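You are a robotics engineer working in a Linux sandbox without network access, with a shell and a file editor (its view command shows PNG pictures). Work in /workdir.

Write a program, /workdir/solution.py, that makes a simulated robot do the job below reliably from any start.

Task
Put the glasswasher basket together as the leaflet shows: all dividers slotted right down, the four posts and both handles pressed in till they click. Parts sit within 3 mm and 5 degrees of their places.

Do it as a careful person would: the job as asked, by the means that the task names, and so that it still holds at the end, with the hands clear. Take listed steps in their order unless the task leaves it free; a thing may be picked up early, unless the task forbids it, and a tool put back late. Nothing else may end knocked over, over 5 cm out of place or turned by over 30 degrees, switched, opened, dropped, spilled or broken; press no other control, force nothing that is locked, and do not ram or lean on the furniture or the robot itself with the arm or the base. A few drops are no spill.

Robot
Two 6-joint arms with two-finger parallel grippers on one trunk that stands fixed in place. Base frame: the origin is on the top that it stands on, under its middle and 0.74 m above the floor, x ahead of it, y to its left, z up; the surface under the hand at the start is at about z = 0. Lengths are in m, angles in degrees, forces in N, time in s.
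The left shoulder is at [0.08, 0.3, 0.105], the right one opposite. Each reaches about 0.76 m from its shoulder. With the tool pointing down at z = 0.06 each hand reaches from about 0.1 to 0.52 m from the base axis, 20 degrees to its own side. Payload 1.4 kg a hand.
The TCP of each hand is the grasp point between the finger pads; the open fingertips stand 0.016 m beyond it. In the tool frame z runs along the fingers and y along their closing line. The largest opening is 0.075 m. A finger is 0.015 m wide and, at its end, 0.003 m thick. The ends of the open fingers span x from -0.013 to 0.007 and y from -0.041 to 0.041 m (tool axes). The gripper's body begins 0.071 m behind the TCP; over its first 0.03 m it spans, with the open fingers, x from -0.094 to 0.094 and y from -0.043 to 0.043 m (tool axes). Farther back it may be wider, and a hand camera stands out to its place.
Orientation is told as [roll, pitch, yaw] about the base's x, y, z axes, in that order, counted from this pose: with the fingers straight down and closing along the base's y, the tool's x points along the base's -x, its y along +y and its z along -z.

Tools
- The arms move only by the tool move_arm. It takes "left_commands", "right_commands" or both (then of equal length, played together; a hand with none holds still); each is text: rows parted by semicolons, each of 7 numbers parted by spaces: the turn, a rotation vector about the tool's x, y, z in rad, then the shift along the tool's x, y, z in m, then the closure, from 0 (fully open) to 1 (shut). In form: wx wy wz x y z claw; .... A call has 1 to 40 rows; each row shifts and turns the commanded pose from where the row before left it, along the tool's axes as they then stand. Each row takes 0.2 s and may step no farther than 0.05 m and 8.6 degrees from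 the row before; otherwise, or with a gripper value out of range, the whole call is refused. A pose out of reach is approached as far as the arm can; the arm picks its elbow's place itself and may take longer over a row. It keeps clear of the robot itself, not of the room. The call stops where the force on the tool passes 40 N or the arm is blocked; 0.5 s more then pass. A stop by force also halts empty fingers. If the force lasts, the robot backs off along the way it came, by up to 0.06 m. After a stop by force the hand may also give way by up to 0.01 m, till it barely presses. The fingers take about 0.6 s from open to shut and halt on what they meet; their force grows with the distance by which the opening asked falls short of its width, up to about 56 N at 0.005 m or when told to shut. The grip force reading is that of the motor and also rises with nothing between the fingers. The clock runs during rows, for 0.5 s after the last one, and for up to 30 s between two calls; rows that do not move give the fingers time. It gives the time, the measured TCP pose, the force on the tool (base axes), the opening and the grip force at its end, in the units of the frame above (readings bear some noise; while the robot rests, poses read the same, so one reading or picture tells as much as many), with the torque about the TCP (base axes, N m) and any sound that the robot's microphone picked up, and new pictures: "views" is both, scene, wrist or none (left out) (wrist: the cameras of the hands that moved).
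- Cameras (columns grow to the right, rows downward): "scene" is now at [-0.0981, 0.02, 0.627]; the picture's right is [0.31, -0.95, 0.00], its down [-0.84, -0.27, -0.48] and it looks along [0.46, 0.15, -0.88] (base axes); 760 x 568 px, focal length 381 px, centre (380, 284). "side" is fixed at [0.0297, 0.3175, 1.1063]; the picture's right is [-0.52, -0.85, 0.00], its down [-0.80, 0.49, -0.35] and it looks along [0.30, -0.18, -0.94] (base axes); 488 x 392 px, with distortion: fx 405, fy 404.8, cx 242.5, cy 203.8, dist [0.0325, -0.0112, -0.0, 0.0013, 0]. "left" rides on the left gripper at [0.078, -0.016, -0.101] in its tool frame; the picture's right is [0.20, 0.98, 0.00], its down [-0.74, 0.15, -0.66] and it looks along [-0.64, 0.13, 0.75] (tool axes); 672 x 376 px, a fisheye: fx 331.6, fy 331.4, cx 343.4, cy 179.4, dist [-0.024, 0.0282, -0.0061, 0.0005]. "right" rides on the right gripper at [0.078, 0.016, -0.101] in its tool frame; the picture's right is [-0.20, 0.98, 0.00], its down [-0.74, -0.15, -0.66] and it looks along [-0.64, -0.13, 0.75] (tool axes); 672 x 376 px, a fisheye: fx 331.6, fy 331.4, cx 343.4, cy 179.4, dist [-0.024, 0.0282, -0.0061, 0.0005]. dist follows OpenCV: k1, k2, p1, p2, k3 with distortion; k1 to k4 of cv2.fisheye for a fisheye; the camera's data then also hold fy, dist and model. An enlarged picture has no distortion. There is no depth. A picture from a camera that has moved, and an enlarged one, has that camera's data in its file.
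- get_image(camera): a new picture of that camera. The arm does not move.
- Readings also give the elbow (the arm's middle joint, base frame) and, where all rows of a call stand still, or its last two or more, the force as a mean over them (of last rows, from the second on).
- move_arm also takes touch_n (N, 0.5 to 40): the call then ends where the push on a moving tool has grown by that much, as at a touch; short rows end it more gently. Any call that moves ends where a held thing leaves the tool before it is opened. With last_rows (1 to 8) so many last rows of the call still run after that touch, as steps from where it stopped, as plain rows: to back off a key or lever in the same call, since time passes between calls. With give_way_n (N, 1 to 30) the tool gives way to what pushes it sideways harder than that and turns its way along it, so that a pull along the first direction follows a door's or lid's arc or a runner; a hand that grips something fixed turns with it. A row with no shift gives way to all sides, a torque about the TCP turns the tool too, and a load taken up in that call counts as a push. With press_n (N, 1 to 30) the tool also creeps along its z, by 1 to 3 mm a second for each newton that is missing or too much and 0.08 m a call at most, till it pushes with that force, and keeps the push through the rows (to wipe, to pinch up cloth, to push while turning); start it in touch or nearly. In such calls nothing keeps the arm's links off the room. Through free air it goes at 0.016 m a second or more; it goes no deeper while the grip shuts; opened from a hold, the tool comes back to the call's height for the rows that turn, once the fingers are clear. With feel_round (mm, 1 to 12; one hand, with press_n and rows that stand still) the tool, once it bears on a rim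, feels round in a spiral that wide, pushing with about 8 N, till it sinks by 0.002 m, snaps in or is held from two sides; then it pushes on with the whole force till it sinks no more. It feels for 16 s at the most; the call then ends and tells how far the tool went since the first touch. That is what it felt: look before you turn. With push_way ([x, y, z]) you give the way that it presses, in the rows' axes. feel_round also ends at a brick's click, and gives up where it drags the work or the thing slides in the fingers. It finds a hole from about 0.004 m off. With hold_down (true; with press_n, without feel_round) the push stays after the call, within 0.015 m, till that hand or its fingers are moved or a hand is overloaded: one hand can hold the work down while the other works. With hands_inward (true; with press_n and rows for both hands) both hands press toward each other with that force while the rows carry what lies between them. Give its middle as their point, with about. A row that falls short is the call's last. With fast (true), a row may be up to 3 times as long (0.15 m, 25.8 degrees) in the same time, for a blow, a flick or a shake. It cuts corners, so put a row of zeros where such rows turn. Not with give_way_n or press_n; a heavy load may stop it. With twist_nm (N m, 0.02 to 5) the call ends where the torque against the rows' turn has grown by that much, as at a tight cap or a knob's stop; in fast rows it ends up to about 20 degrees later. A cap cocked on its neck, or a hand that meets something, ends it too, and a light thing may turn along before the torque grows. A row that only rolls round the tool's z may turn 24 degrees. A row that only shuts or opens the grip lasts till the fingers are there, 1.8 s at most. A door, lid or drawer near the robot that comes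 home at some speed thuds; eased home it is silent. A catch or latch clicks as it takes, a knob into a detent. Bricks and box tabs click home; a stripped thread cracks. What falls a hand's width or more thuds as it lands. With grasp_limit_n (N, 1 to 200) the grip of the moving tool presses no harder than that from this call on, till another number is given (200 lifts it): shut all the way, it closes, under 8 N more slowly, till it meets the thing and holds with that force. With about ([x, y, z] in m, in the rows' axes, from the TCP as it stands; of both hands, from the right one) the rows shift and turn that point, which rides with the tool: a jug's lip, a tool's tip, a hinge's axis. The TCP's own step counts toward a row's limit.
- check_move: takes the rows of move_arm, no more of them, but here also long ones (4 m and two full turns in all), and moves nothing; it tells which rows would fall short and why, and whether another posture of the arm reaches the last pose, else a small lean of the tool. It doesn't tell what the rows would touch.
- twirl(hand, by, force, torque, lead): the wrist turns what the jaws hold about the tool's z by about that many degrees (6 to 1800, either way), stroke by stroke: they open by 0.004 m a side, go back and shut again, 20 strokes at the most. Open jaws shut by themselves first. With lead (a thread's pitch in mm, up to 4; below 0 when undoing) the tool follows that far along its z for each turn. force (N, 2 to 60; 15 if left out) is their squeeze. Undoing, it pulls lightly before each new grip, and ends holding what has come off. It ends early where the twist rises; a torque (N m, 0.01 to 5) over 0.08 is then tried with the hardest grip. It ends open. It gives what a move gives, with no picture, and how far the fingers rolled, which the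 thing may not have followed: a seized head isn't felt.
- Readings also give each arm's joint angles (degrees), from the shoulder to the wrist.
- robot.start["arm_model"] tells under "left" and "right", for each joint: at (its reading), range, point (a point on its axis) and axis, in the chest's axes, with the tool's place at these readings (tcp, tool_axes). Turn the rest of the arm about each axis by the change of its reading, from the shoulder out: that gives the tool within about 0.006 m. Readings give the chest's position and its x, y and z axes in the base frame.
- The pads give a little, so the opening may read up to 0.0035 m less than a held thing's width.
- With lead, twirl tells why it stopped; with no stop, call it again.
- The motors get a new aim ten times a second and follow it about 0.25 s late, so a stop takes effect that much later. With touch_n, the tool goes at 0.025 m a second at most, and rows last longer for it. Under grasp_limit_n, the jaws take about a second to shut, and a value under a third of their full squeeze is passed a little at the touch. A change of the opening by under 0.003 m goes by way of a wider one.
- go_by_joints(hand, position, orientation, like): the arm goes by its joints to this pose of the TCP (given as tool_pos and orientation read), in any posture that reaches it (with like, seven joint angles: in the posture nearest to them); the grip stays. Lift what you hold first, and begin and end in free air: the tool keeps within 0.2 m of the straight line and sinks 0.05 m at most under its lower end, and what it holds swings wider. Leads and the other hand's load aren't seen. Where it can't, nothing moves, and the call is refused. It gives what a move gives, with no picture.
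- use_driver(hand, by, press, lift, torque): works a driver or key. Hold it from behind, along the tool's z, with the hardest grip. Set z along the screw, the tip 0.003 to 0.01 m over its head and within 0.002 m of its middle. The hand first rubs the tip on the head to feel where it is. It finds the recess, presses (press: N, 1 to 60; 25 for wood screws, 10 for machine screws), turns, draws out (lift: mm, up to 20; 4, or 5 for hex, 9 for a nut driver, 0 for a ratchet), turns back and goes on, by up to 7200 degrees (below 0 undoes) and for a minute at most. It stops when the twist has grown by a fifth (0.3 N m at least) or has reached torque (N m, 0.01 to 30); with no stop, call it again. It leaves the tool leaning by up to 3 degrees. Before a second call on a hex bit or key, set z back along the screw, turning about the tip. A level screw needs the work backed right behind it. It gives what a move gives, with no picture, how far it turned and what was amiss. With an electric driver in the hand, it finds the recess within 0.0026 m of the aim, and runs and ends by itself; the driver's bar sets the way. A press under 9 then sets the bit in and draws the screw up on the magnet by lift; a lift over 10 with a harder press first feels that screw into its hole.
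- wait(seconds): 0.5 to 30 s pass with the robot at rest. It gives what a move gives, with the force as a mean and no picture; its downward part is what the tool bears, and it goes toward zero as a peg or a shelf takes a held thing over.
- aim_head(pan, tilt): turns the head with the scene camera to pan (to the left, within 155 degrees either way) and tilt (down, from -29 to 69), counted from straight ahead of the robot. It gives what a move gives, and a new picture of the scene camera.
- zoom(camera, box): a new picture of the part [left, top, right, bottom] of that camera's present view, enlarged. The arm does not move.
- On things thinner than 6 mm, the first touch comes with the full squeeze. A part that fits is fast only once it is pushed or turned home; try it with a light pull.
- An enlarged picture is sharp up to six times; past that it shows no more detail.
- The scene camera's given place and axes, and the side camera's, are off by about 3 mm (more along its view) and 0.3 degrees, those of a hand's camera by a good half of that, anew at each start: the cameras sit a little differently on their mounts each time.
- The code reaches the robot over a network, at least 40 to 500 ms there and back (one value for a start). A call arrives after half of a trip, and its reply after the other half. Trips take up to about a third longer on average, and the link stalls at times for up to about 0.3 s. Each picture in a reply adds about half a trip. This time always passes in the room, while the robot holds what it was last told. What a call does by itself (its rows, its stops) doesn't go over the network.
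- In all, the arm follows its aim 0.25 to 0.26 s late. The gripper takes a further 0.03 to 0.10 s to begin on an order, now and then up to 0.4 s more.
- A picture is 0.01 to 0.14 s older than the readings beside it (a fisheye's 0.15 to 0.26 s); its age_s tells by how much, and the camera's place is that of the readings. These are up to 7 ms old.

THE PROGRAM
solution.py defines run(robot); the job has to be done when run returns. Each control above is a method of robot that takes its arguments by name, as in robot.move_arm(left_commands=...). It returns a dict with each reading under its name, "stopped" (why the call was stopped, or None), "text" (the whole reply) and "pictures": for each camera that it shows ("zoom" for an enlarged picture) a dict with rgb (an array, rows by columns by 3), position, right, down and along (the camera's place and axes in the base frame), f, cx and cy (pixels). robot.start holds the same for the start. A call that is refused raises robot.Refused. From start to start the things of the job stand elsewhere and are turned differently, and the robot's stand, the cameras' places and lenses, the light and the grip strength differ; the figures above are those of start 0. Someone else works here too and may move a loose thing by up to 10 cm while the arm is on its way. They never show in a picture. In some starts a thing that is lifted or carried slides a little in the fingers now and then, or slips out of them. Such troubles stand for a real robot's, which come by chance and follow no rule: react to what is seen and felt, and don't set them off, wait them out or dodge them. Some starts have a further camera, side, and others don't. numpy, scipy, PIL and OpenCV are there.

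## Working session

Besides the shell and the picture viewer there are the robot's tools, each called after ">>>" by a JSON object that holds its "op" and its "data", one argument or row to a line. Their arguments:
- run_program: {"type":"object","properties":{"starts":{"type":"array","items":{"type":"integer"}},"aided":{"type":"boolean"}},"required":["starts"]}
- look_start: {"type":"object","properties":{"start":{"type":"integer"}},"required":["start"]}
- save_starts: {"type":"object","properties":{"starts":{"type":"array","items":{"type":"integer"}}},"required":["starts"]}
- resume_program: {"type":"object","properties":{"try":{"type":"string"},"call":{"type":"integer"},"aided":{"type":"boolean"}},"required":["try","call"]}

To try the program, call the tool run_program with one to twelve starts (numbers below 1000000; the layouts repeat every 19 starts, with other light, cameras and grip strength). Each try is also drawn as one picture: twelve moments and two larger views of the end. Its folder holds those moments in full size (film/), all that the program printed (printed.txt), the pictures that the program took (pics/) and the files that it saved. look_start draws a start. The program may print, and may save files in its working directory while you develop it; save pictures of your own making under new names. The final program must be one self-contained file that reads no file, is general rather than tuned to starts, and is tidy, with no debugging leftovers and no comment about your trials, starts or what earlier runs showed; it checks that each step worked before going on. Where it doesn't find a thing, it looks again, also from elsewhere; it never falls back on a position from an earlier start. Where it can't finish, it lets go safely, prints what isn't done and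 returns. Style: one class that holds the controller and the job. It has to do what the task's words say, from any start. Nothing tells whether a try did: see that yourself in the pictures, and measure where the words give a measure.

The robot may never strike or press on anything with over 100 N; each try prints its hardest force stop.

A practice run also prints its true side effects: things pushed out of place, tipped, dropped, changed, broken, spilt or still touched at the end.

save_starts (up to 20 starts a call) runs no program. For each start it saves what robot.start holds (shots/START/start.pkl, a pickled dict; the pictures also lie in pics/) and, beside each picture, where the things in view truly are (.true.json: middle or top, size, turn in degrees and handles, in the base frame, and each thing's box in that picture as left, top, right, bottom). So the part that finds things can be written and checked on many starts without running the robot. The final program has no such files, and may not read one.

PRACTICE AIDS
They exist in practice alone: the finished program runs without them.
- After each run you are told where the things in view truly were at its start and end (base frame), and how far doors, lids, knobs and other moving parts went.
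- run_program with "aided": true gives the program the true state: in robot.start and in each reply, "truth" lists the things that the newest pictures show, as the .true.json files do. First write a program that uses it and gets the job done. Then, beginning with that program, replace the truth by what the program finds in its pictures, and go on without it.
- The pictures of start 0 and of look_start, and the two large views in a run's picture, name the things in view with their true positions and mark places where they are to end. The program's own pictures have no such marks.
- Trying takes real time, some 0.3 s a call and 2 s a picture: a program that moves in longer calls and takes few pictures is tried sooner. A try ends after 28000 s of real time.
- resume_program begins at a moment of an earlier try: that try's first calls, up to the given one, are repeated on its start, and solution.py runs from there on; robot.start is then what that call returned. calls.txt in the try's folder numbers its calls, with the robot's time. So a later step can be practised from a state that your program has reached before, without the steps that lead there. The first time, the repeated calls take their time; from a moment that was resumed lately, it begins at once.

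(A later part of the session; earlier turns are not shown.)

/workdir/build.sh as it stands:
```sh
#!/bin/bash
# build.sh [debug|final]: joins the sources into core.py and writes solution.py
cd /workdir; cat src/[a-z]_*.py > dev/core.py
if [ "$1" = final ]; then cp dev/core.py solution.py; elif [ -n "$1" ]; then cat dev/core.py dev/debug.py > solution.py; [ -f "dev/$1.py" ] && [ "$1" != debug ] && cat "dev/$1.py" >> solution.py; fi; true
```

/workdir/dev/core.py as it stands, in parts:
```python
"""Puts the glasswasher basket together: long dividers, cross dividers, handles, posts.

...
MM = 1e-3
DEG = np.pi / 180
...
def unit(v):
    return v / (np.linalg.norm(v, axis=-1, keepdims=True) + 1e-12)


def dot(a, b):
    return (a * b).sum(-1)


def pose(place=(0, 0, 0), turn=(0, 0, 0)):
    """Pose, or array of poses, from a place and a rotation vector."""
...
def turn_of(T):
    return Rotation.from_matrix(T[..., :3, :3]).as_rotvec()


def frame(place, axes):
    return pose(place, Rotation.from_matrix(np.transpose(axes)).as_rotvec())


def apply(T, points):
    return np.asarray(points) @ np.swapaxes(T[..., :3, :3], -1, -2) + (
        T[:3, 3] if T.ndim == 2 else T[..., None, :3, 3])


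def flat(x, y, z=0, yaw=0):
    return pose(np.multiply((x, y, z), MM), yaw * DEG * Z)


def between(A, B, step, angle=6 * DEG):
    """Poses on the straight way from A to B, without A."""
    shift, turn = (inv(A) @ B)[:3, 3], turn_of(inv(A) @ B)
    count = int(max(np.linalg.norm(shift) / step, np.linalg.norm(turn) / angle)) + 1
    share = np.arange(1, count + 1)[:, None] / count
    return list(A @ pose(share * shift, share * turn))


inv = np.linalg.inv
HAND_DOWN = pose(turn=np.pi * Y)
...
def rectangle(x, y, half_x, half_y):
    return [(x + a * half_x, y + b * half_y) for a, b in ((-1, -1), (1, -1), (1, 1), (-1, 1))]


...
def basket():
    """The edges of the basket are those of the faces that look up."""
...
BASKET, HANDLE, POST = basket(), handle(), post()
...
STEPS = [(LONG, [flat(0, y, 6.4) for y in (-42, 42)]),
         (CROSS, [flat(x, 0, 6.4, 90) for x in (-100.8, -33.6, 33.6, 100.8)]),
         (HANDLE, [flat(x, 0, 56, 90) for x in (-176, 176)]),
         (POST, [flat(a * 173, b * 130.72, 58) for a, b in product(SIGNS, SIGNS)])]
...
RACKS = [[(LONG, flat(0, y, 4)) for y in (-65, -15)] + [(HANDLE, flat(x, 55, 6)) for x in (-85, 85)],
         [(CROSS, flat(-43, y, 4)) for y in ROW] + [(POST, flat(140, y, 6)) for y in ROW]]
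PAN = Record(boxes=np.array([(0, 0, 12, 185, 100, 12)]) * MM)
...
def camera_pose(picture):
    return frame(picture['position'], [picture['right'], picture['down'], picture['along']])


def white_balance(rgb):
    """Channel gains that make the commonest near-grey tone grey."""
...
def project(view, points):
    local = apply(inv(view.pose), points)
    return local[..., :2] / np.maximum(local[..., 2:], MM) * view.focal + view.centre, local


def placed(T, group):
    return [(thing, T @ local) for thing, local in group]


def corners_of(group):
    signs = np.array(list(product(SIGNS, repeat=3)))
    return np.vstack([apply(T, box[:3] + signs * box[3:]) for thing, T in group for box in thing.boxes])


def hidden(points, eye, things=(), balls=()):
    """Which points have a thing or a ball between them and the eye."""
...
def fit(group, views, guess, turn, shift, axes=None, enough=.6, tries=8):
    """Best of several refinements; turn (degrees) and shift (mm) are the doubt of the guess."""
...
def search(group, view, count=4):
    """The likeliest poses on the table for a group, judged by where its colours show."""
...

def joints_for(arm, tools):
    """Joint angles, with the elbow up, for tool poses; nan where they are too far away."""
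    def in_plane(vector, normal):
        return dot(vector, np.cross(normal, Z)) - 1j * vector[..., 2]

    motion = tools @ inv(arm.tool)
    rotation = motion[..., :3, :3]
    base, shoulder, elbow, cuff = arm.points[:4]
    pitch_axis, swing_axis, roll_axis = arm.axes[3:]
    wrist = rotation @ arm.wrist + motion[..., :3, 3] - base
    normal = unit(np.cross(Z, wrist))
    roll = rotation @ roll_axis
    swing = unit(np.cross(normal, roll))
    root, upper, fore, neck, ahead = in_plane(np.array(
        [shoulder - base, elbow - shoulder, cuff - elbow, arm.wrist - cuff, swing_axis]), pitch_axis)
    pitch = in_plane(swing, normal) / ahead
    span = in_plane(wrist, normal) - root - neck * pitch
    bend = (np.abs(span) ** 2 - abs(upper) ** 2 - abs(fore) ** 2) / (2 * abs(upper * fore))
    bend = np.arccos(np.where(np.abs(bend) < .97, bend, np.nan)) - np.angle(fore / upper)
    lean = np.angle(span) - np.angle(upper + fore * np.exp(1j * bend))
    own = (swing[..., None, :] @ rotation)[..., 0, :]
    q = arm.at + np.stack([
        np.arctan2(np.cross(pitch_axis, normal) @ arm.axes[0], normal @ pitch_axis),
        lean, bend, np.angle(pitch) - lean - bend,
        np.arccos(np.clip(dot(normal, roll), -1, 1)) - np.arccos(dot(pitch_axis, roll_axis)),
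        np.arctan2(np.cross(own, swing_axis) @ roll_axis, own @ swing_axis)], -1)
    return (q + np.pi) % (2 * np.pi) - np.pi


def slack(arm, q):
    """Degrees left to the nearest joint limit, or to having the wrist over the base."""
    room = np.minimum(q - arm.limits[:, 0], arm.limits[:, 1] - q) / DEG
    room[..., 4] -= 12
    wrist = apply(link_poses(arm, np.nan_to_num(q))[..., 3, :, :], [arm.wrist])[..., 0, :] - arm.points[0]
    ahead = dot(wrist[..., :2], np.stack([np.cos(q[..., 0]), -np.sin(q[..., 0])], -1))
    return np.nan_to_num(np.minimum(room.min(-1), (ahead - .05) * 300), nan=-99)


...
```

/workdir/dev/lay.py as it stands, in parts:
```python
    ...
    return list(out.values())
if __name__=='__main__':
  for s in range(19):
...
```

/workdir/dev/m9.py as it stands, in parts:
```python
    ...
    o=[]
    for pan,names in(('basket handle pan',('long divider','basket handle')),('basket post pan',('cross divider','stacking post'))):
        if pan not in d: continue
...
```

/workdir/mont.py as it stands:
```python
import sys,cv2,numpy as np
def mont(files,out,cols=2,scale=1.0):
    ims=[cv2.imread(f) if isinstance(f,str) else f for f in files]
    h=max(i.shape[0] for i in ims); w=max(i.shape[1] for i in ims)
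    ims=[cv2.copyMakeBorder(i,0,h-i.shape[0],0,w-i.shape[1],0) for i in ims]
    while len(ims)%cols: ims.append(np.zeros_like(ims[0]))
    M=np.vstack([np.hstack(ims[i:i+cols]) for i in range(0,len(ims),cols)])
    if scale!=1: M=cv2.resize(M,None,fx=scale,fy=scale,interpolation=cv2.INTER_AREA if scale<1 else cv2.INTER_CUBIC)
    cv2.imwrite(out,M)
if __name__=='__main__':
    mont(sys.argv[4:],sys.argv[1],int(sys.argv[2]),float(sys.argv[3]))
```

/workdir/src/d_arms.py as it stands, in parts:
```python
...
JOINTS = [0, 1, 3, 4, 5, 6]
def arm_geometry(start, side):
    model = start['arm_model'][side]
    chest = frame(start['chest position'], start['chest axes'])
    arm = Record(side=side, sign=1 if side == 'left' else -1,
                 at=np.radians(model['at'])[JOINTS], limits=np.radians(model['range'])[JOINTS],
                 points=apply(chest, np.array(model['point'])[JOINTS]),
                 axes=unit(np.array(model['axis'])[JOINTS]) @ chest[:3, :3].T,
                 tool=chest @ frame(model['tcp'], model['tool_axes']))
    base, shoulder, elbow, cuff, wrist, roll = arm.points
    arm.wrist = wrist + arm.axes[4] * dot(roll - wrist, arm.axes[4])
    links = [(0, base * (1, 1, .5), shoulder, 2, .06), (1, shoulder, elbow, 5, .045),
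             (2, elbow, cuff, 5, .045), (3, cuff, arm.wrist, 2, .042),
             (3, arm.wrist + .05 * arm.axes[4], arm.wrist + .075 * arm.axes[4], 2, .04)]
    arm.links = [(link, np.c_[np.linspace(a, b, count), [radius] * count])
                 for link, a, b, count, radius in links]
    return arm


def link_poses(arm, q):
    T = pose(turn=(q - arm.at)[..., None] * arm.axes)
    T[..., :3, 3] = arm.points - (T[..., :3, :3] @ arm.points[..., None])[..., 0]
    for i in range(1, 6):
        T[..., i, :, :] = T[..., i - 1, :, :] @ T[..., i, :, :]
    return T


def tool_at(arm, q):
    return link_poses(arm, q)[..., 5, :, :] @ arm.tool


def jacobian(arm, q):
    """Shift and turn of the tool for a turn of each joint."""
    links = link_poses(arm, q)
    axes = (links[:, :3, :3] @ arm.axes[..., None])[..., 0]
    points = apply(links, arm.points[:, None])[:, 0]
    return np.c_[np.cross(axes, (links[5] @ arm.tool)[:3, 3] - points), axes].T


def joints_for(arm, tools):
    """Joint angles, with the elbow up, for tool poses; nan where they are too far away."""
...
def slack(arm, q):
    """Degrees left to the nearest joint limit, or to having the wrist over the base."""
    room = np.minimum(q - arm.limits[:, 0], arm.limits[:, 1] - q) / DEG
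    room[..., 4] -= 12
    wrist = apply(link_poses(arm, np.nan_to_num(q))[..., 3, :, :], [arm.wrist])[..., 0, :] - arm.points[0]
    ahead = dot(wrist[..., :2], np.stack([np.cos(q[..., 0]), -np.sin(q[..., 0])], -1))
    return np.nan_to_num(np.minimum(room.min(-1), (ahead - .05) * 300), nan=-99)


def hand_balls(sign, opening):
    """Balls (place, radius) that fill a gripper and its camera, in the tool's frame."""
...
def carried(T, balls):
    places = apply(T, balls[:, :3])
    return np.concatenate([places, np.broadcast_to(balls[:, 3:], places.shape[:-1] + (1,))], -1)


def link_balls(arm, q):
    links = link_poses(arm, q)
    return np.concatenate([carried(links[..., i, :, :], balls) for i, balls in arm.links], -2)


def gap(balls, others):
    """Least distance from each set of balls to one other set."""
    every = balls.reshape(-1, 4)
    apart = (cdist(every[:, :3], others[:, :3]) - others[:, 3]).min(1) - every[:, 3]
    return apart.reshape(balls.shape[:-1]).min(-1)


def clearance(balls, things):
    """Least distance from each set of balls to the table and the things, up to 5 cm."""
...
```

```bash
cd /workdir/src; python - <<'E'
s=open('d_arms.py').read()
s=s.replace("""    links = [(0, base""","""    motor = unit(wrist - arm.wrist)
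    links = [(0, base""").replace("arm.wrist + .05 * arm.axes[4], arm.wrist + .075 * arm.axes[4]","arm.wrist + .05 * motor, arm.wrist + .075 * motor")
a=s.index("    wrist = apply(link_poses(arm, np.nan_to_num(q))"); b=s.index("    return np.nan_to_num(np.minimum(room")
s=s[:a]+"""    links = link_poses(arm, np.nan_to_num(q))
    wrist = apply(links[..., 3, :, :], [arm.wrist])[..., 0, :] - arm.points[0]
    ahead = dot(wrist, links[..., 0, :3, :3] @ np.cross(arm.axes[1], Z))
"""+s[b:]
s+='''

def corrected(arm, tools, sense=1):
    """True poses of the hand for poses as read (sense 1), or the other way round (sense -1)."""
    wrist = link_poses(arm, np.nan_to_num(joints_for(arm, tools)))[..., 4, :3, :3]
    result = pose(turn=sense * wrist @ arm.twist) @ tools
    result[..., :3, 3] = tools[..., :3, 3] + sense * arm.offset
    return result
'''
open('d_arms.py','w').write(s)
E
cat > e_job.py <<'E'


# ---------------------------------------------------------------- the job

FULL_OPENING = .075
HANDOVER_COST = 8


def raised(T, height):
    return pose(height * Z) @ T


def penalty(shortfall):
    return np.maximum(shortfall, 0) ** 2


class BasketAssembly:
    """The controller and the job.  A step that fails raises RuntimeError."""

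    def __init__(self, robot):
        self.robot, self.state = robot, robot.start
        self.pictures = dict(robot.start['pictures'])
        self.gains = {name: white_balance(picture['rgb']) for name, picture in self.pictures.items()}
        self.arms = [arm_geometry(robot.start, side) for side in ('left', 'right')]
        for arm in self.arms:
            arm.command = self.reading(arm)
            arm.mount = inv(arm.command) @ camera_pose(self.pictures[arm.side])
            arm.opening, arm.load = FULL_OPENING, None
            arm.twist, arm.offset, arm.offsets = np.zeros(3), np.zeros(3), []
        self.levelling = pose()
        self.basket = None
        self.seated = []
        self.pans = [Record(pose=None, parts=list(rack)) for rack in RACKS]
        self.fixtures = [(Record(boxes=np.array([(-.04, 0, .35, .07, .03, .35)])), pose())]
        self.pairings = {}

    # ------------------------------------------------------------ readings

    def reading(self, arm):
        angles = Rotation.from_euler('xyz', self.state[arm.side + '_orientation'], degrees=True)
        return pose(self.state[arm.side + '_tool_pos'], angles.as_rotvec()) @ HAND_DOWN

    def joints(self, arm):
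        return np.radians(self.state[arm.side + '_joint angles'])[JOINTS]

    def tool(self, arm):
        return corrected(arm, self.reading(arm))

    def other(self, arm):
        return self.arms[arm is self.arms[0]]

    def eye(self):
        return apply(self.levelling, self.pictures['scene']['position'])

    def body(self, arm):
        hand = hand_balls(arm.sign, self.state[arm.side + '_gripper_width'])
        return np.vstack([link_balls(arm, self.joints(arm)), carried(self.tool(arm), hand)])

    def assembly(self):
        return [(BASKET, pose())] + self.seated

    def things(self):
        """All that stands on the table, as far as it is known."""
        things = list(self.fixtures)
        if self.basket is not None:
            things += placed(self.basket, self.assembly())
        for pan in self.pans:
            if pan.pose is not None:
                things += placed(pan.pose, [(PAN, pose())] + pan.parts)
        return things

    def loads(self):
        return [(arm.load.kind, self.tool(arm) @ inv(arm.load.grip)) for arm in self.arms if arm.load]

    # ------------------------------------------------------------ moving

    def play(self, arm, commands, rest=2, **options):
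        """Sends the hand through these poses, as read; tells why it stopped short, if it did."""
        commands = list(commands)
        commands += (commands[-1:] or [arm.command]) * rest
        closure = np.clip(1 - arm.opening / FULL_OPENING, 0, 1)
        while commands:
            rows = []
            for command in commands[:40]:
                step = inv(arm.command) @ command
                rows.append(' '.join(f'{value:.6f}' for value in (*turn_of(step), *step[:3, 3], closure)))
                arm.command = command
            commands = commands[40:]
            self.state = self.robot.move_arm(**{arm.side + '_commands': '; '.join(rows)}, **options)
            if self.state['stopped']:
                arm.command = self.reading(arm)
                return self.state['stopped']
        return None

    def glide(self, arm, *commands, step=.012, **options):
        way = []
        for start, end in zip((arm.command,) + commands, commands):
            way += between(start, end, step)
        return self.play(arm, way, **options)

    def set_opening(self, arm, opening):
        arm.opening = opening
        self.play(arm, [], rest=4)
        return self.state[arm.side + '_gripper_width']

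    def settle(self, arm, tool, tolerance=1.2 * MM):
        """Brings the hand to a nearby true pose, making up for the joints' friction."""
        target = corrected(arm, tool, -1)
        for _ in range(4):
            miss = inv(self.reading(arm)) @ target
            if max(np.linalg.norm(miss[:3, 3]), .1 * np.linalg.norm(turn_of(miss))) < tolerance:
                return True
            if self.glide(arm, arm.command @ miss) or self.lag(arm) > .016:
                break
        return np.linalg.norm(self.reading(arm)[:3, 3] - target[:3, 3]) < 3 * tolerance

    def lag(self, arm):
        return np.linalg.norm(arm.command[:3, 3] - self.reading(arm)[:3, 3])

    def route(self, arm, start, end):
        """Joint angles along a short way that keeps the hand and its load clear."""
        things, neighbour = self.things(), self.body(self.other(arm))
        own = hand_balls(arm.sign, max(arm.opening, self.state[arm.side + '_gripper_width']))
        load = carried(inv(arm.load.grip), arm.load.kind.balls) if arm.load else own[:1]
        own = np.vstack([own, load])

        def dense(corners, count):
            share = np.linspace(0, 1, count, endpoint=False)[:, None]
            return np.vstack([a + share * (b - a) for a, b in zip(corners, corners[1:])] + [end])

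        def judge(vias):
            q = dense([start, *vias, end], 9)
            tools, links = corrected(arm, tool_at(arm, q)), link_balls(arm, q)
            balls = np.concatenate([carried(tools, own), links[:, 7:]], 1)
            room = np.minimum(clearance(balls, things), gap(balls, neighbour) - .01)
            room = np.minimum(room, [gap(b, base[:7]) for b, base in zip(carried(tools, load), links)])
            steps = np.linalg.norm(np.diff(balls[:, ::6, :3], axis=0), axis=2).max(1)
            gone = np.r_[0, steps.cumsum()]
            wanted = np.minimum(.03, np.minimum(room[0] + .25 * gone, room[-1] + .25 * (gone[-1] - gone)))
            risk = penalty((wanted - room) / .005).max() + penalty(1 - slack(arm, q[1:-1])).max()
            return gone[-1] + risk, risk, vias

        def drawn_back(q, height):
            for _ in range(3):
                slopes = jacobian(arm, q) * np.array([1, 1, 1, .2, .2, .2])[:, None]
                slopes[:, 3] *= q[3] < arm.limits[3, 1] - 8 * DEG
                q = q + slopes.T @ np.linalg.solve(slopes @ slopes.T + 1e-4 * np.eye(6), np.r_[Z, 0 * Z]) * height / 3
            return q

        best = judge([start + (end - start) / 3, end + (start - end) / 3])
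        for a, b in product((.03, .07, .12), repeat=2):
            if best[1] > .1:
                best = min(best, judge([drawn_back(start, a), drawn_back(end, b)]), key=lambda way: way[0])
        random = np.random.default_rng(0)
        for attempt in range(250):
            if best[1] < .1 + attempt / 200:
                break
            change = random.normal(size=(2, 6)) * random.choice([3, 8, 20]) * DEG * (random.random((2, 6)) < .5)
            best = min(best, judge(best[2] + change), key=lambda way: way[0])
        if best[1] > 25:
            raise RuntimeError('no clear way for the ' + arm.side + ' arm')
        return dense([start, *best[2], end], 40)

    def travel(self, arm, tool):
        """Takes the hand through free air to a true pose."""
        if arm.offsets:
            arm.offset = min(arm.offsets, key=lambda known: np.linalg.norm(known[0] - tool[:3, 3]))[1]
        target = corrected(arm, tool, -1)
        end = joints_for(arm, target)
        if slack(arm, end) < 0:
            raise RuntimeError('out of the ' + arm.side + " arm's reach")
        way = tool_at(arm, self.route(arm, self.joints(arm), end))
        steps = inv(way[:-1]) @ way[1:]
        length = np.r_[0, np.maximum(np.linalg.norm(steps[:, :3, 3], axis=1) / .03,
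                                     np.linalg.norm(turn_of(steps), axis=1) / (6 * DEG)).cumsum()]
        rows = np.arange(int(length[-1]) + 4)
        pace = np.minimum(1, (np.minimum(rows, rows[::-1]) + 1) / 4).cumsum()
        marks = np.searchsorted(length, pace[:-1] / pace[-1] * length[-1])
        stop = self.glide(arm, *way[marks], target, step=.045)
        if stop:
            raise RuntimeError(stop)

    def park(self, arm):
        """Takes the arm out of the head camera's sight of the work."""
        place = arm.points[0] * (1, 1, 0) + (.15, .02 * arm.sign, .33)
        if np.linalg.norm(self.tool(arm)[:3, 3] - place) > .03:
            self.travel(arm, pose(place, -65 * DEG * Y) @ HAND_DOWN)

    # ------------------------------------------------------------ looking

    def aim_head(self, pan, tilt):
        self.state = self.robot.aim_head(pan=float(pan), tilt=float(tilt))
        self.pictures['scene'] = self.state['pictures']['scene']
        return self.view('scene', self.pictures['scene'], self.levelling)

    def view(self, camera, picture, correction):
        image = cv2.GaussianBlur(picture['rgb'].astype(np.float32) * self.gains[camera], (0, 0), .8)
        return Record(image=image, pose=correction @ camera_pose(picture), focal=picture['f'],
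                      centre=np.array([picture['cx'], picture['cy']]), things=[],
                      balls=np.vstack([self.body(arm) for arm in self.arms]))

    def scene_view(self, points=None):
        """The head camera's picture, enlarged round these points."""
        whole = self.view('scene', self.pictures['scene'], self.levelling)
        size = np.array(whole.image.shape[1::-1])
        pixels = np.array([0 * size, size]) if points is None else project(whole, points)[0]
        half = size / 2 * np.clip(((np.ptp(pixels, axis=0) + 24) / size).max(), 1 / 6, 1)
        middle = np.clip((pixels.min(0) + pixels.max(0)) / 2, half, size - half)
        box = [int(value) for value in (*(middle - half), *(middle + half))]
        return self.view('scene', self.robot.zoom(camera='scene', box=box)['pictures']['zoom'], self.levelling)

    def wrist_view(self, arm):
        height, width = self.pictures[arm.side]['rgb'].shape[:2]
        box = [int(.18 * width), int(.2 * height), int(.82 * width), height]
        picture = self.robot.zoom(camera=arm.side, box=box)['pictures']['zoom']
        return self.view(arm.side, picture, self.tool(arm) @ inv(self.reading(arm)))

    def locate_hand(self, arm, view, group, where, turn=1, enough=.6, least=.3):
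        """Learns where the hand truly is from its camera's view of a group with a known pose."""
        tool, reading = self.tool(arm), self.reading(arm)
        result = fit(group, [view], where, turn if arm.offsets else 3, 5, tool, enough, 14 if arm.offsets else 40)
        if result.quality < least:
            raise RuntimeError('the ' + arm.side + " hand's camera does not find its bearings")
        correction = where @ inv(result.pose)
        view.pose, tool = correction @ view.pose, correction @ tool
        wrist = link_poses(arm, self.joints(arm))[4, :3, :3]
        arm.twist, arm.offset = turn_of(tool @ inv(reading)) @ wrist, (tool - reading)[:3, 3]
        arm.offsets = [known for known in arm.offsets if np.linalg.norm(known[0] - tool[:3, 3]) > .05]
        arm.offsets.append((tool[:3, 3], arm.offset))
        view.balls = np.vstack([self.body(each) for each in self.arms])
        return result

    def find_basket(self):
        """Searches the whole table for the basket; the first time, this also levels the camera."""
        view = self.scene_view()
        guesses = search([(BASKET, pose())], view)
        if self.basket is not None:
            guesses = [T for T in guesses if dot(T[:3, 0], self.basket[:3, 0]) > 0]
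        for guess in guesses:
            view = self.scene_view(apply(guess, corners_of([(BASKET, pose())])))
            view.things = self.loads()
            result = fit(self.assembly(), [view], guess, (.4, .4, 2), 8, enough=.7, tries=12)
            if result.quality > .5:
                return result.pose
        return None

    def level_camera(self, seen):
        """Corrects the head camera's pose so that the basket stands flat on the table."""
        eye = self.eye()
        upright = pose(turn=np.cross(seen[:3, 2], Z))
        ray = upright[:3, :3] @ (seen[:3, 3] - eye)
        self.basket = upright @ seen
        self.basket[:3, 3] = eye - ray * eye[2] / ray[2]
        self.levelling = self.basket @ inv(seen) @ self.levelling

    def check_basket(self, view):
        """Follows the basket in a scene view; tells whether it was found near its last place."""
        view.things = self.loads()
        level = pose(self.basket[:3, 3] * (1, 1, 0), turn_of(self.basket) * Z)
        result = fit(self.assembly(), [view], level, (.15, .15, 1), (4, 4, .5), enough=.6, tries=4)
        if result.quality > .45:
            self.basket = result.pose
        return result.quality > .45

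    def find_pan(self, pan):
        """Measures where a pan stands by the parts in it, searching the table if need be."""
        def measure(guess):
            view = self.scene_view(apply(guess, corners_of(pan.parts)))
            view.things = placed(self.basket, self.assembly()) + self.loads()
            return fit(pan.parts, [view], guess, (.3, .3, 2), (6, 6, 1.5), enough=.5)

        result = None if pan.pose is None else measure(pan.pose)
        if result is None or result.quality < .4:
            view = self.scene_view()
            view.things = placed(self.basket, self.assembly())
            for guess in search(pan.parts, view):
                result = measure(guess)
                if result.quality >= .4:
                    break
            else:
                raise RuntimeError('the ' + pan.parts[0][0].name + 's are not in sight')
        pan.pose = pose(result.pose[:3, 3] * (1, 1, 0), turn_of(result.pose) * Z)
        return result

    def sight_load(self, arm, turn=3, shift=4):
        """Measures the held part against the basket; gives its pose."""
        kind, guess = self.loads()[0]
        nearby = self.basket @ pose(np.clip(apply(inv(self.basket), guess[:3, 3]), -.1, .1) * (1, 1, 0) + .07 * Z)
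        scene = self.scene_view(np.vstack([corners_of([(kind, guess)]),
                                           apply(nearby, np.array(rectangle(0, 0, .1, .06)) @ [X, Y])]))
        if not self.check_basket(scene):
            raise RuntimeError('the basket is not where it was')
        wrist = self.wrist_view(arm)
        wrist.things = self.loads()
        self.locate_hand(arm, wrist, self.assembly(), self.basket)
        scene.things = wrist.things = placed(self.basket, self.assembly())
        scene.balls = wrist.balls
        tool = self.tool(arm)
        guess = tool @ inv(arm.load.grip)
        result = fit([(kind, pose())], [scene, wrist], guess, (turn / 2, turn, turn / 2),
                     (shift, 2, shift), tool, enough=.6, tries=16)
        if result.quality < .3:
            raise RuntimeError('the ' + kind.name + ' is not seen in the hand')
        T = result.pose
        if kind is POST:
            T = pose(T[:3, 3]) @ pose(turn=np.cross(guess[:3, 2], T[:3, 2])) @ pose(turn=turn_of(guess))
        arm.load.grip = inv(T) @ tool
        return T

    # ------------------------------------------------------------ planning

    def stance_costs(self, arm, tools, opening, away, things):
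        """How awkward it is for the hand to work at each pose and to get away from it."""
        shape, tools = tools.shape[:-2], tools.reshape(-1, 4, 4)
        costs = np.full(len(tools), np.inf)
        stations = np.stack([tools, away(tools)], 1)
        q = joints_for(arm, corrected(arm, stations, -1))
        room = slack(arm, q).min(1)
        able = room > 3
        if able.any():
            balls = np.concatenate([carried(stations[able], hand_balls(arm.sign, opening)),
                                    link_balls(arm, q[able])[..., 7:, :]], 2)
            free = clearance(balls, things).min(1)
            costs[able] = np.where(free > 1.5 * MM, penalty((14 - room[able]) / 6)
                                   + penalty((12 - free / MM) / 5), np.inf)
        return costs.reshape(shape)

    def fitting_costs(self, arm, kind, place, grips):
        """For each grip, the least cost of fitting the part, and the pose that it then has."""
        goals = self.basket @ place @ kind.turns
        tools = goals[:, None] @ grips
        costs = self.stance_costs(arm, tools, kind.thickness + .012,
                                  lambda T: raised(T, kind.entry + .02), self.things() + [(kind, goals[0])])
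        hand, eye = hand_balls(arm.sign, kind.thickness), self.eye()
        for i, j in np.argwhere(np.isfinite(costs)):
            tool = raised(tools[i, j], kind.entry)
            balls = np.vstack([carried(tool, hand), link_balls(arm, joints_for(arm, tool))])
            costs[i, j] += 4 * hidden(apply(raised(goals[i], kind.entry), kind.spots), eye, balls=balls).mean()
        tilt = np.arccos(np.clip(-grips[:, 2, 2], -1, 1)) / DEG
        costs += (grips[:, 0, 3] / .04) ** 2 + ((tilt - 20) / 25) ** 2
        return costs.min(0), goals[costs.argmin(0)]

    def pairing_costs(self, kind, grips):
        """How tight it is for a second hand to take each grip while the first has one of these."""
        taker = carried(kind.turns[:, None] @ kind.grips, hand_balls(-1, kind.thickness + .022))
        room = np.array([gap(taker, carried(grip, hand_balls(1, kind.thickness + .014))) for grip in grips])
        return np.where(room > .008, HANDOVER_COST + penalty((20 - room / MM) / 6), np.inf)

    def onward_costs(self, kind, place):
        """For each arm and grip, the least cost of getting the part into its place from there."""
        if kind.name not in self.pairings:
            self.pairings[kind.name] = self.pairing_costs(kind, kind.grips).min(1)
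        costs = np.array([self.fitting_costs(arm, kind, place, kind.grips)[0] for arm in self.arms])
        for _ in range(2):
            costs = np.minimum(costs, (self.pairings[kind.name] + costs[::-1, None]).min(2))
        return costs

    def plan_fetch(self, kind, place, pan):
        """The arm, the part and the grip with which fetching and fitting it is easiest."""
        onward, things, plans = self.onward_costs(kind, place), self.things(), []
        for (arm, further), item in product(zip(self.arms, onward), pan.parts):
            if item[0] is kind:
                parts = pan.pose @ item[1] @ kind.turns
                costs = further + self.stance_costs(arm, parts[:, None] @ kind.grips, kind.thickness + .016,
                                                    lambda T: raised(T, .045), things)
                costs += (kind.grips[:, 0, 3] / .1) ** 2
                i, j = np.unravel_index(costs.argmin(), costs.shape)
                plans.append(Record(cost=costs[i, j], arm=arm, item=item, turn=kind.turns[i], grip=kind.grips[j]))
        plan = min(plans, key=lambda plan: plan.cost)
        if not np.isfinite(plan.cost):
            raise RuntimeError('no way to bring a ' + kind.name + ' to its place')
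        return plan

    def plan_handover(self, giver, place):
        """The other hand's grip, and the part's pose in the air, for passing it on."""
        kind, taker = giver.load.kind, self.other(giver)
        costs = self.pairing_costs(kind, [giver.load.grip])[0]
        costs += self.onward_costs(kind, place)[int(taker is self.arms[1])]
        things = self.things()
        for index in np.argsort(costs, axis=None)[:40]:
            i, j = np.unravel_index(index, costs.shape)
            if not np.isfinite(costs[i, j]):
                break
            grip = kind.turns[i] @ kind.grips[j]
            down = unit(grip[:3, 2] + giver.load.grip[:3, 2])
            across = unit(np.cross(down, grip[:3, 2]))
            middle = frame((grip + giver.load.grip)[:3, 3] / 2, [np.cross(across, -down), across, -down])
            parts = np.array([flat(x, y, z, yaw) @ pose(turn=lean * DEG * X) for x, y, z, yaw, lean in product(
                (260, 320, 380), (-80, 0, 80), (210, 250), range(0, 360, 30), (-30, -15, 0, 15, 30))]) @ inv(middle)
            meeting = sum(self.stance_costs(arm, parts @ hold, kind.thickness + .022,
                                            lambda T: T @ pose(-.05 * Z), things)
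                          for arm, hold in ((giver, giver.load.grip), (taker, grip)))
            meeting += penalty((.04 - clearance(carried(parts, kind.balls), things)) / .01)
            meeting += np.abs(parts[:, :3, 1] @ Z) + 3 * np.linalg.norm(parts[:, :3, 3] - (.3, 0, .15), axis=1)
            for k in np.argsort(meeting)[:10]:
                if np.isfinite(meeting[k]):
                    first, second = (link_balls(arm, joints_for(arm, parts[k] @ hold))
                                     for arm, hold in ((giver, giver.load.grip), (taker, grip)))
                    if gap(first, second) > .015:
                        return parts[k], grip
        raise RuntimeError('no way to pass the ' + kind.name + ' to the other hand')
E
cd ..; ./build.sh; cd dev; cat > t2.py <<'E'
from core import *
import pickle,time,sys,lay
np.set_printoptions(precision=3,suppress=True,linewidth=200)
def setup(s):
    st=pickle.load(open(f'/workdir/shots/{s}/start.pkl','rb'))
    job=BasketAssembly(Record(start=st)); d={t['name']:t for t in lay.things(s)}
    P=lambda n,a:pose([*d[n]['centre'][:2],0],(d[n]['yaw']+a)*DEG*Z)
    job.basket=P('glasswasher basket',0); job.pans[0].pose=P('basket handle pan',90); job.pans[1].pose=P('basket post pan',90)
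    job.pictures['scene']=dict(position=np.array([-.088,0,.6345]))
    ahead=unit(np.cross(job.pans[0].pose[:3,3]-job.pans[1].pose[:3,3],Z)); side=np.cross(Z,ahead)
    foot=job.basket[:3,3]+ahead*(((corners_of([(BASKET,job.basket)])-job.basket[:3,3])@ahead).max()+.02)
    job.fixtures.append((Record(boxes=np.array([(.05,0,.14,.05,.21,.14)])),frame(foot,[ahead,side,Z])@pose(turn=18*DEG*Y)))
    return job
def desc(g): return '(%d,%d,%d)'%(round(g[0,3]*1e3),round(g[2,3]*1e3),round(np.degrees(np.arccos(min(1,-g[2,2])))))
if __name__=='__main__':
 for s in map(int,sys.argv[1:]):
    job=setup(s); t=time.time(); print('layout',s)
    for kind,places in STEPS:
        pan=[p for p in job.pans if any(k is kind for k,_ in p.parts)][0]; o=[]
        for place in sorted(places,key=lambda T:-np.linalg.norm((job.basket@T-pan.pose)[:3,3])):
            try:
                p=job.plan_fetch(kind,place,pan); txt='%s%s %.1f'%(p.arm.side[0],desc(p.grip),p.cost)
                pan.parts=[i for i in pan.parts if i is not p.item]
                c=job.fitting_costs(p.arm,kind,place,p.grip[None])[0][0]; oc=job.onward_costs(kind,place)[int(p.arm is job.arms[1])]
                j=[np.allclose(g,p.grip) for g in kind.grips].index(True)
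                if c>oc[j]+1e-6:
                    p.arm.load=Record(kind=kind,grip=p.grip); T,g=job.plan_handover(p.arm,place); p.arm.load=None; txt+=' H'+desc(g)+str(np.round(T[:3,3],2))
            except RuntimeError as e: txt='FAIL '+str(e); p.arm.load=None
            o.append(txt); job.seated.append((kind,place))
        print('  ',kind.name,' | '.join(o))
    print('  time %.1f'%(time.time()-t))
E
python t2.py 17 0 3 16 7
```

```text
layout 17
   long divider l(0,53,20) 2.5 | l(0,53,20) 2.5
   cross divider r(-85,53,50) 14.0 H(18,53,30)[0.26 0.02 0.15] | r(0,53,30) 4.5 | r(0,53,20) 3.7 | r(0,53,30) 5.0
   handle l(0,61,40) 4.7 | l(-9,61,20) 3.5
   post r(0,76,40) 6.3 | r(0,76,60) 8.2 | r(0,76,20) 3.7 | r(0,76,50) 7.0
  time 3.6
layout 0
   long divider l(0,53,20) 2.5 | l(0,53,20) 2.5
   cross divider l(0,53,20) 2.9 | l(-18,53,30) 4.1 | l(-18,53,40) 6.9 | r(0,53,30) 4.5
   handle l(27,61,20) 3.3 | l(0,61,30) 2.9
   post l(0,76,40) 9.9 | l(0,76,50) 7.3 | r(0,61,20) 4.6 | r(0,76,30) 3.5
  time 3.1
layout 3
   long divider l(15,53,20) 3.9 | l(0,53,20) 4.1
   cross divider r(0,53,20) 2.5 | r(0,53,20) 2.5 | r(0,53,20) 2.5 | r(0,53,20) 2.5
   handle l(18,61,40) 4.3 | l(0,61,50) 4.2
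   post r(0,76,20) 7.4 | r(0,76,50) 7.3 | r(0,76,50) 7.4 | r(0,46,20) 3.4
  time 3.5
layout 16
   long divider l(-15,53,30) 4.4 | l(-15,53,40) 5.7
   cross divider l(0,53,20) 2.5 | l(0,53,20) 2.5 | l(0,53,20) 2.5 | r(0,53,30) 4.6
   handle l(0,61,50) 4.9 | FAIL no way to bring a handle to its place
   post l(0,76,40) 4.7 | l(0,76,50) 7.3 | r(0,76,20) 3.6 | r(0,76,10) 2.6
  time 4.5
layout 7
   long divider l(0,53,30) 2.6 | l(-15,53,30) 2.8
   cross divider r(0,53,20) 3.7 | r(0,53,10) 5.2 | r(0,53,10) 4.2 | r(0,53,10) 3.4
   handle l(-54,61,50) 13.2 H(36,61,40)[ 0.32 -0.    0.15] | l(36,61,20) 5.0
   post r(0,76,40) 6.3 | r(0,76,50) 6.1 | r(0,76,30) 5.3 | r(0,46,20) 2.1
  time 4.4
```

```bash
cd /workdir/dev; cat > t3.py <<'E'
from t2 import *
import core,re
src=open('core.py').read()
exec(src[src.index('def joints_for'):src.index('def slack')].replace('.97','1'),core.__dict__)
job=setup(16); pan=job.pans[0]; pan.parts=[pan.parts[3]]; arm=job.arms[0]; P=pan.pose@pan.parts[0][1]; print(P[:3,3])
for u in(-60,-54,-45):
  for v in(64,58):
    for th in(45,50,55,60,65,70):
        g=flat(u,0,v)@pose(turn=-th*DEG*Y)@HAND_DOWN; T=P@g
        q=core.joints_for(arm,np.array([T,raised(T,.02),raised(T,.045)]))
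        if np.isfinite(q[0]).all(): print(u,v,th,q[0]/DEG,q[1:,2]/DEG,clearance(carried(T,hand_balls(1,.03))[-1:],job.things()))
E
python t3.py
```

```text
[0.753 0.341 0.006]
-60 64 60 [-15.361  67.981  27.093  38.318  46.704 -32.953] [nan nan] 0.009021815
-60 64 65 [-16.176  61.138  44.182  22.562  43.493 -29.438] [39.399 30.224] -0.0030318422
-60 64 70 [-16.925  58.044  54.295   9.38   40.582 -25.145] [51.229 46.171] -0.014849329
-60 58 60 [-15.361  67.297  29.82   36.274  46.704 -32.953] [nan nan] 0.003021818
-60 58 65 [-16.176  61.234  45.36   21.287  43.493 -29.438] [40.994 32.964] -0.009031843
-60 58 70 [-16.925  58.359  55.077   8.284  40.582 -25.145] [52.228 47.534] -0.020849328
-54 64 60 [-14.885  72.786  17.526  42.774  47.051 -32.507] [nan nan] 0.009021815
-54 64 65 [-15.689  62.647  41.351  23.572  43.878 -29.007] [36.031 24.423] -0.0030318422
-54 64 70 [-16.429  59.192  52.188  10.039  41.004 -24.747] [48.977 43.603] -0.014849329
-54 58 60 [-14.885  70.548  23.427  39.111  47.051 -32.507] [nan nan] 0.003021818
-54 58 65 [-15.689  62.69   42.631  22.249  43.878 -29.007] [37.832 28.266] -0.009031843
-54 58 70 [-16.429  59.487  53.001   8.931  41.004 -24.747] [50.027 45.063] -0.020849328
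-45 64 65 [-14.971  65.277  36.352  25.493  44.449 -28.382] [29.555    nan] -0.0030318422
-45 64 70 [-15.697  61.058  48.725  11.204  41.631 -24.173] [45.227 39.181] -0.014849329
-45 58 65 [-14.971  65.196  37.874  24.052  44.449 -28.382] [31.97   nan] -0.009031843
-45 58 70 [-15.697  61.315  49.601  10.07   41.631 -24.173] [46.378 40.854] -0.020849328
```

```bash
cd /workdir; python mont.py tmp/a.png 2 1.2 shots/16/pics/000_scene.png $(ls runs/002_start16/pics/*scene*.png | tail -1); ls runs/002_start16/pics shots/54/pics
```

```text
runs/002_start16/pics:
000_left.json
000_left.png
000_right.json
000_right.png
000_scene.json
000_scene.png
000_side.json
000_side.png

shots/54/pics:
000_left.json
000_left.png
000_left.true.json
000_right.json
000_right.png
000_right.true.json
000_scene.json
000_scene.png
000_scene.true.json
000_side.json
000_side.png
000_side.true.json
```

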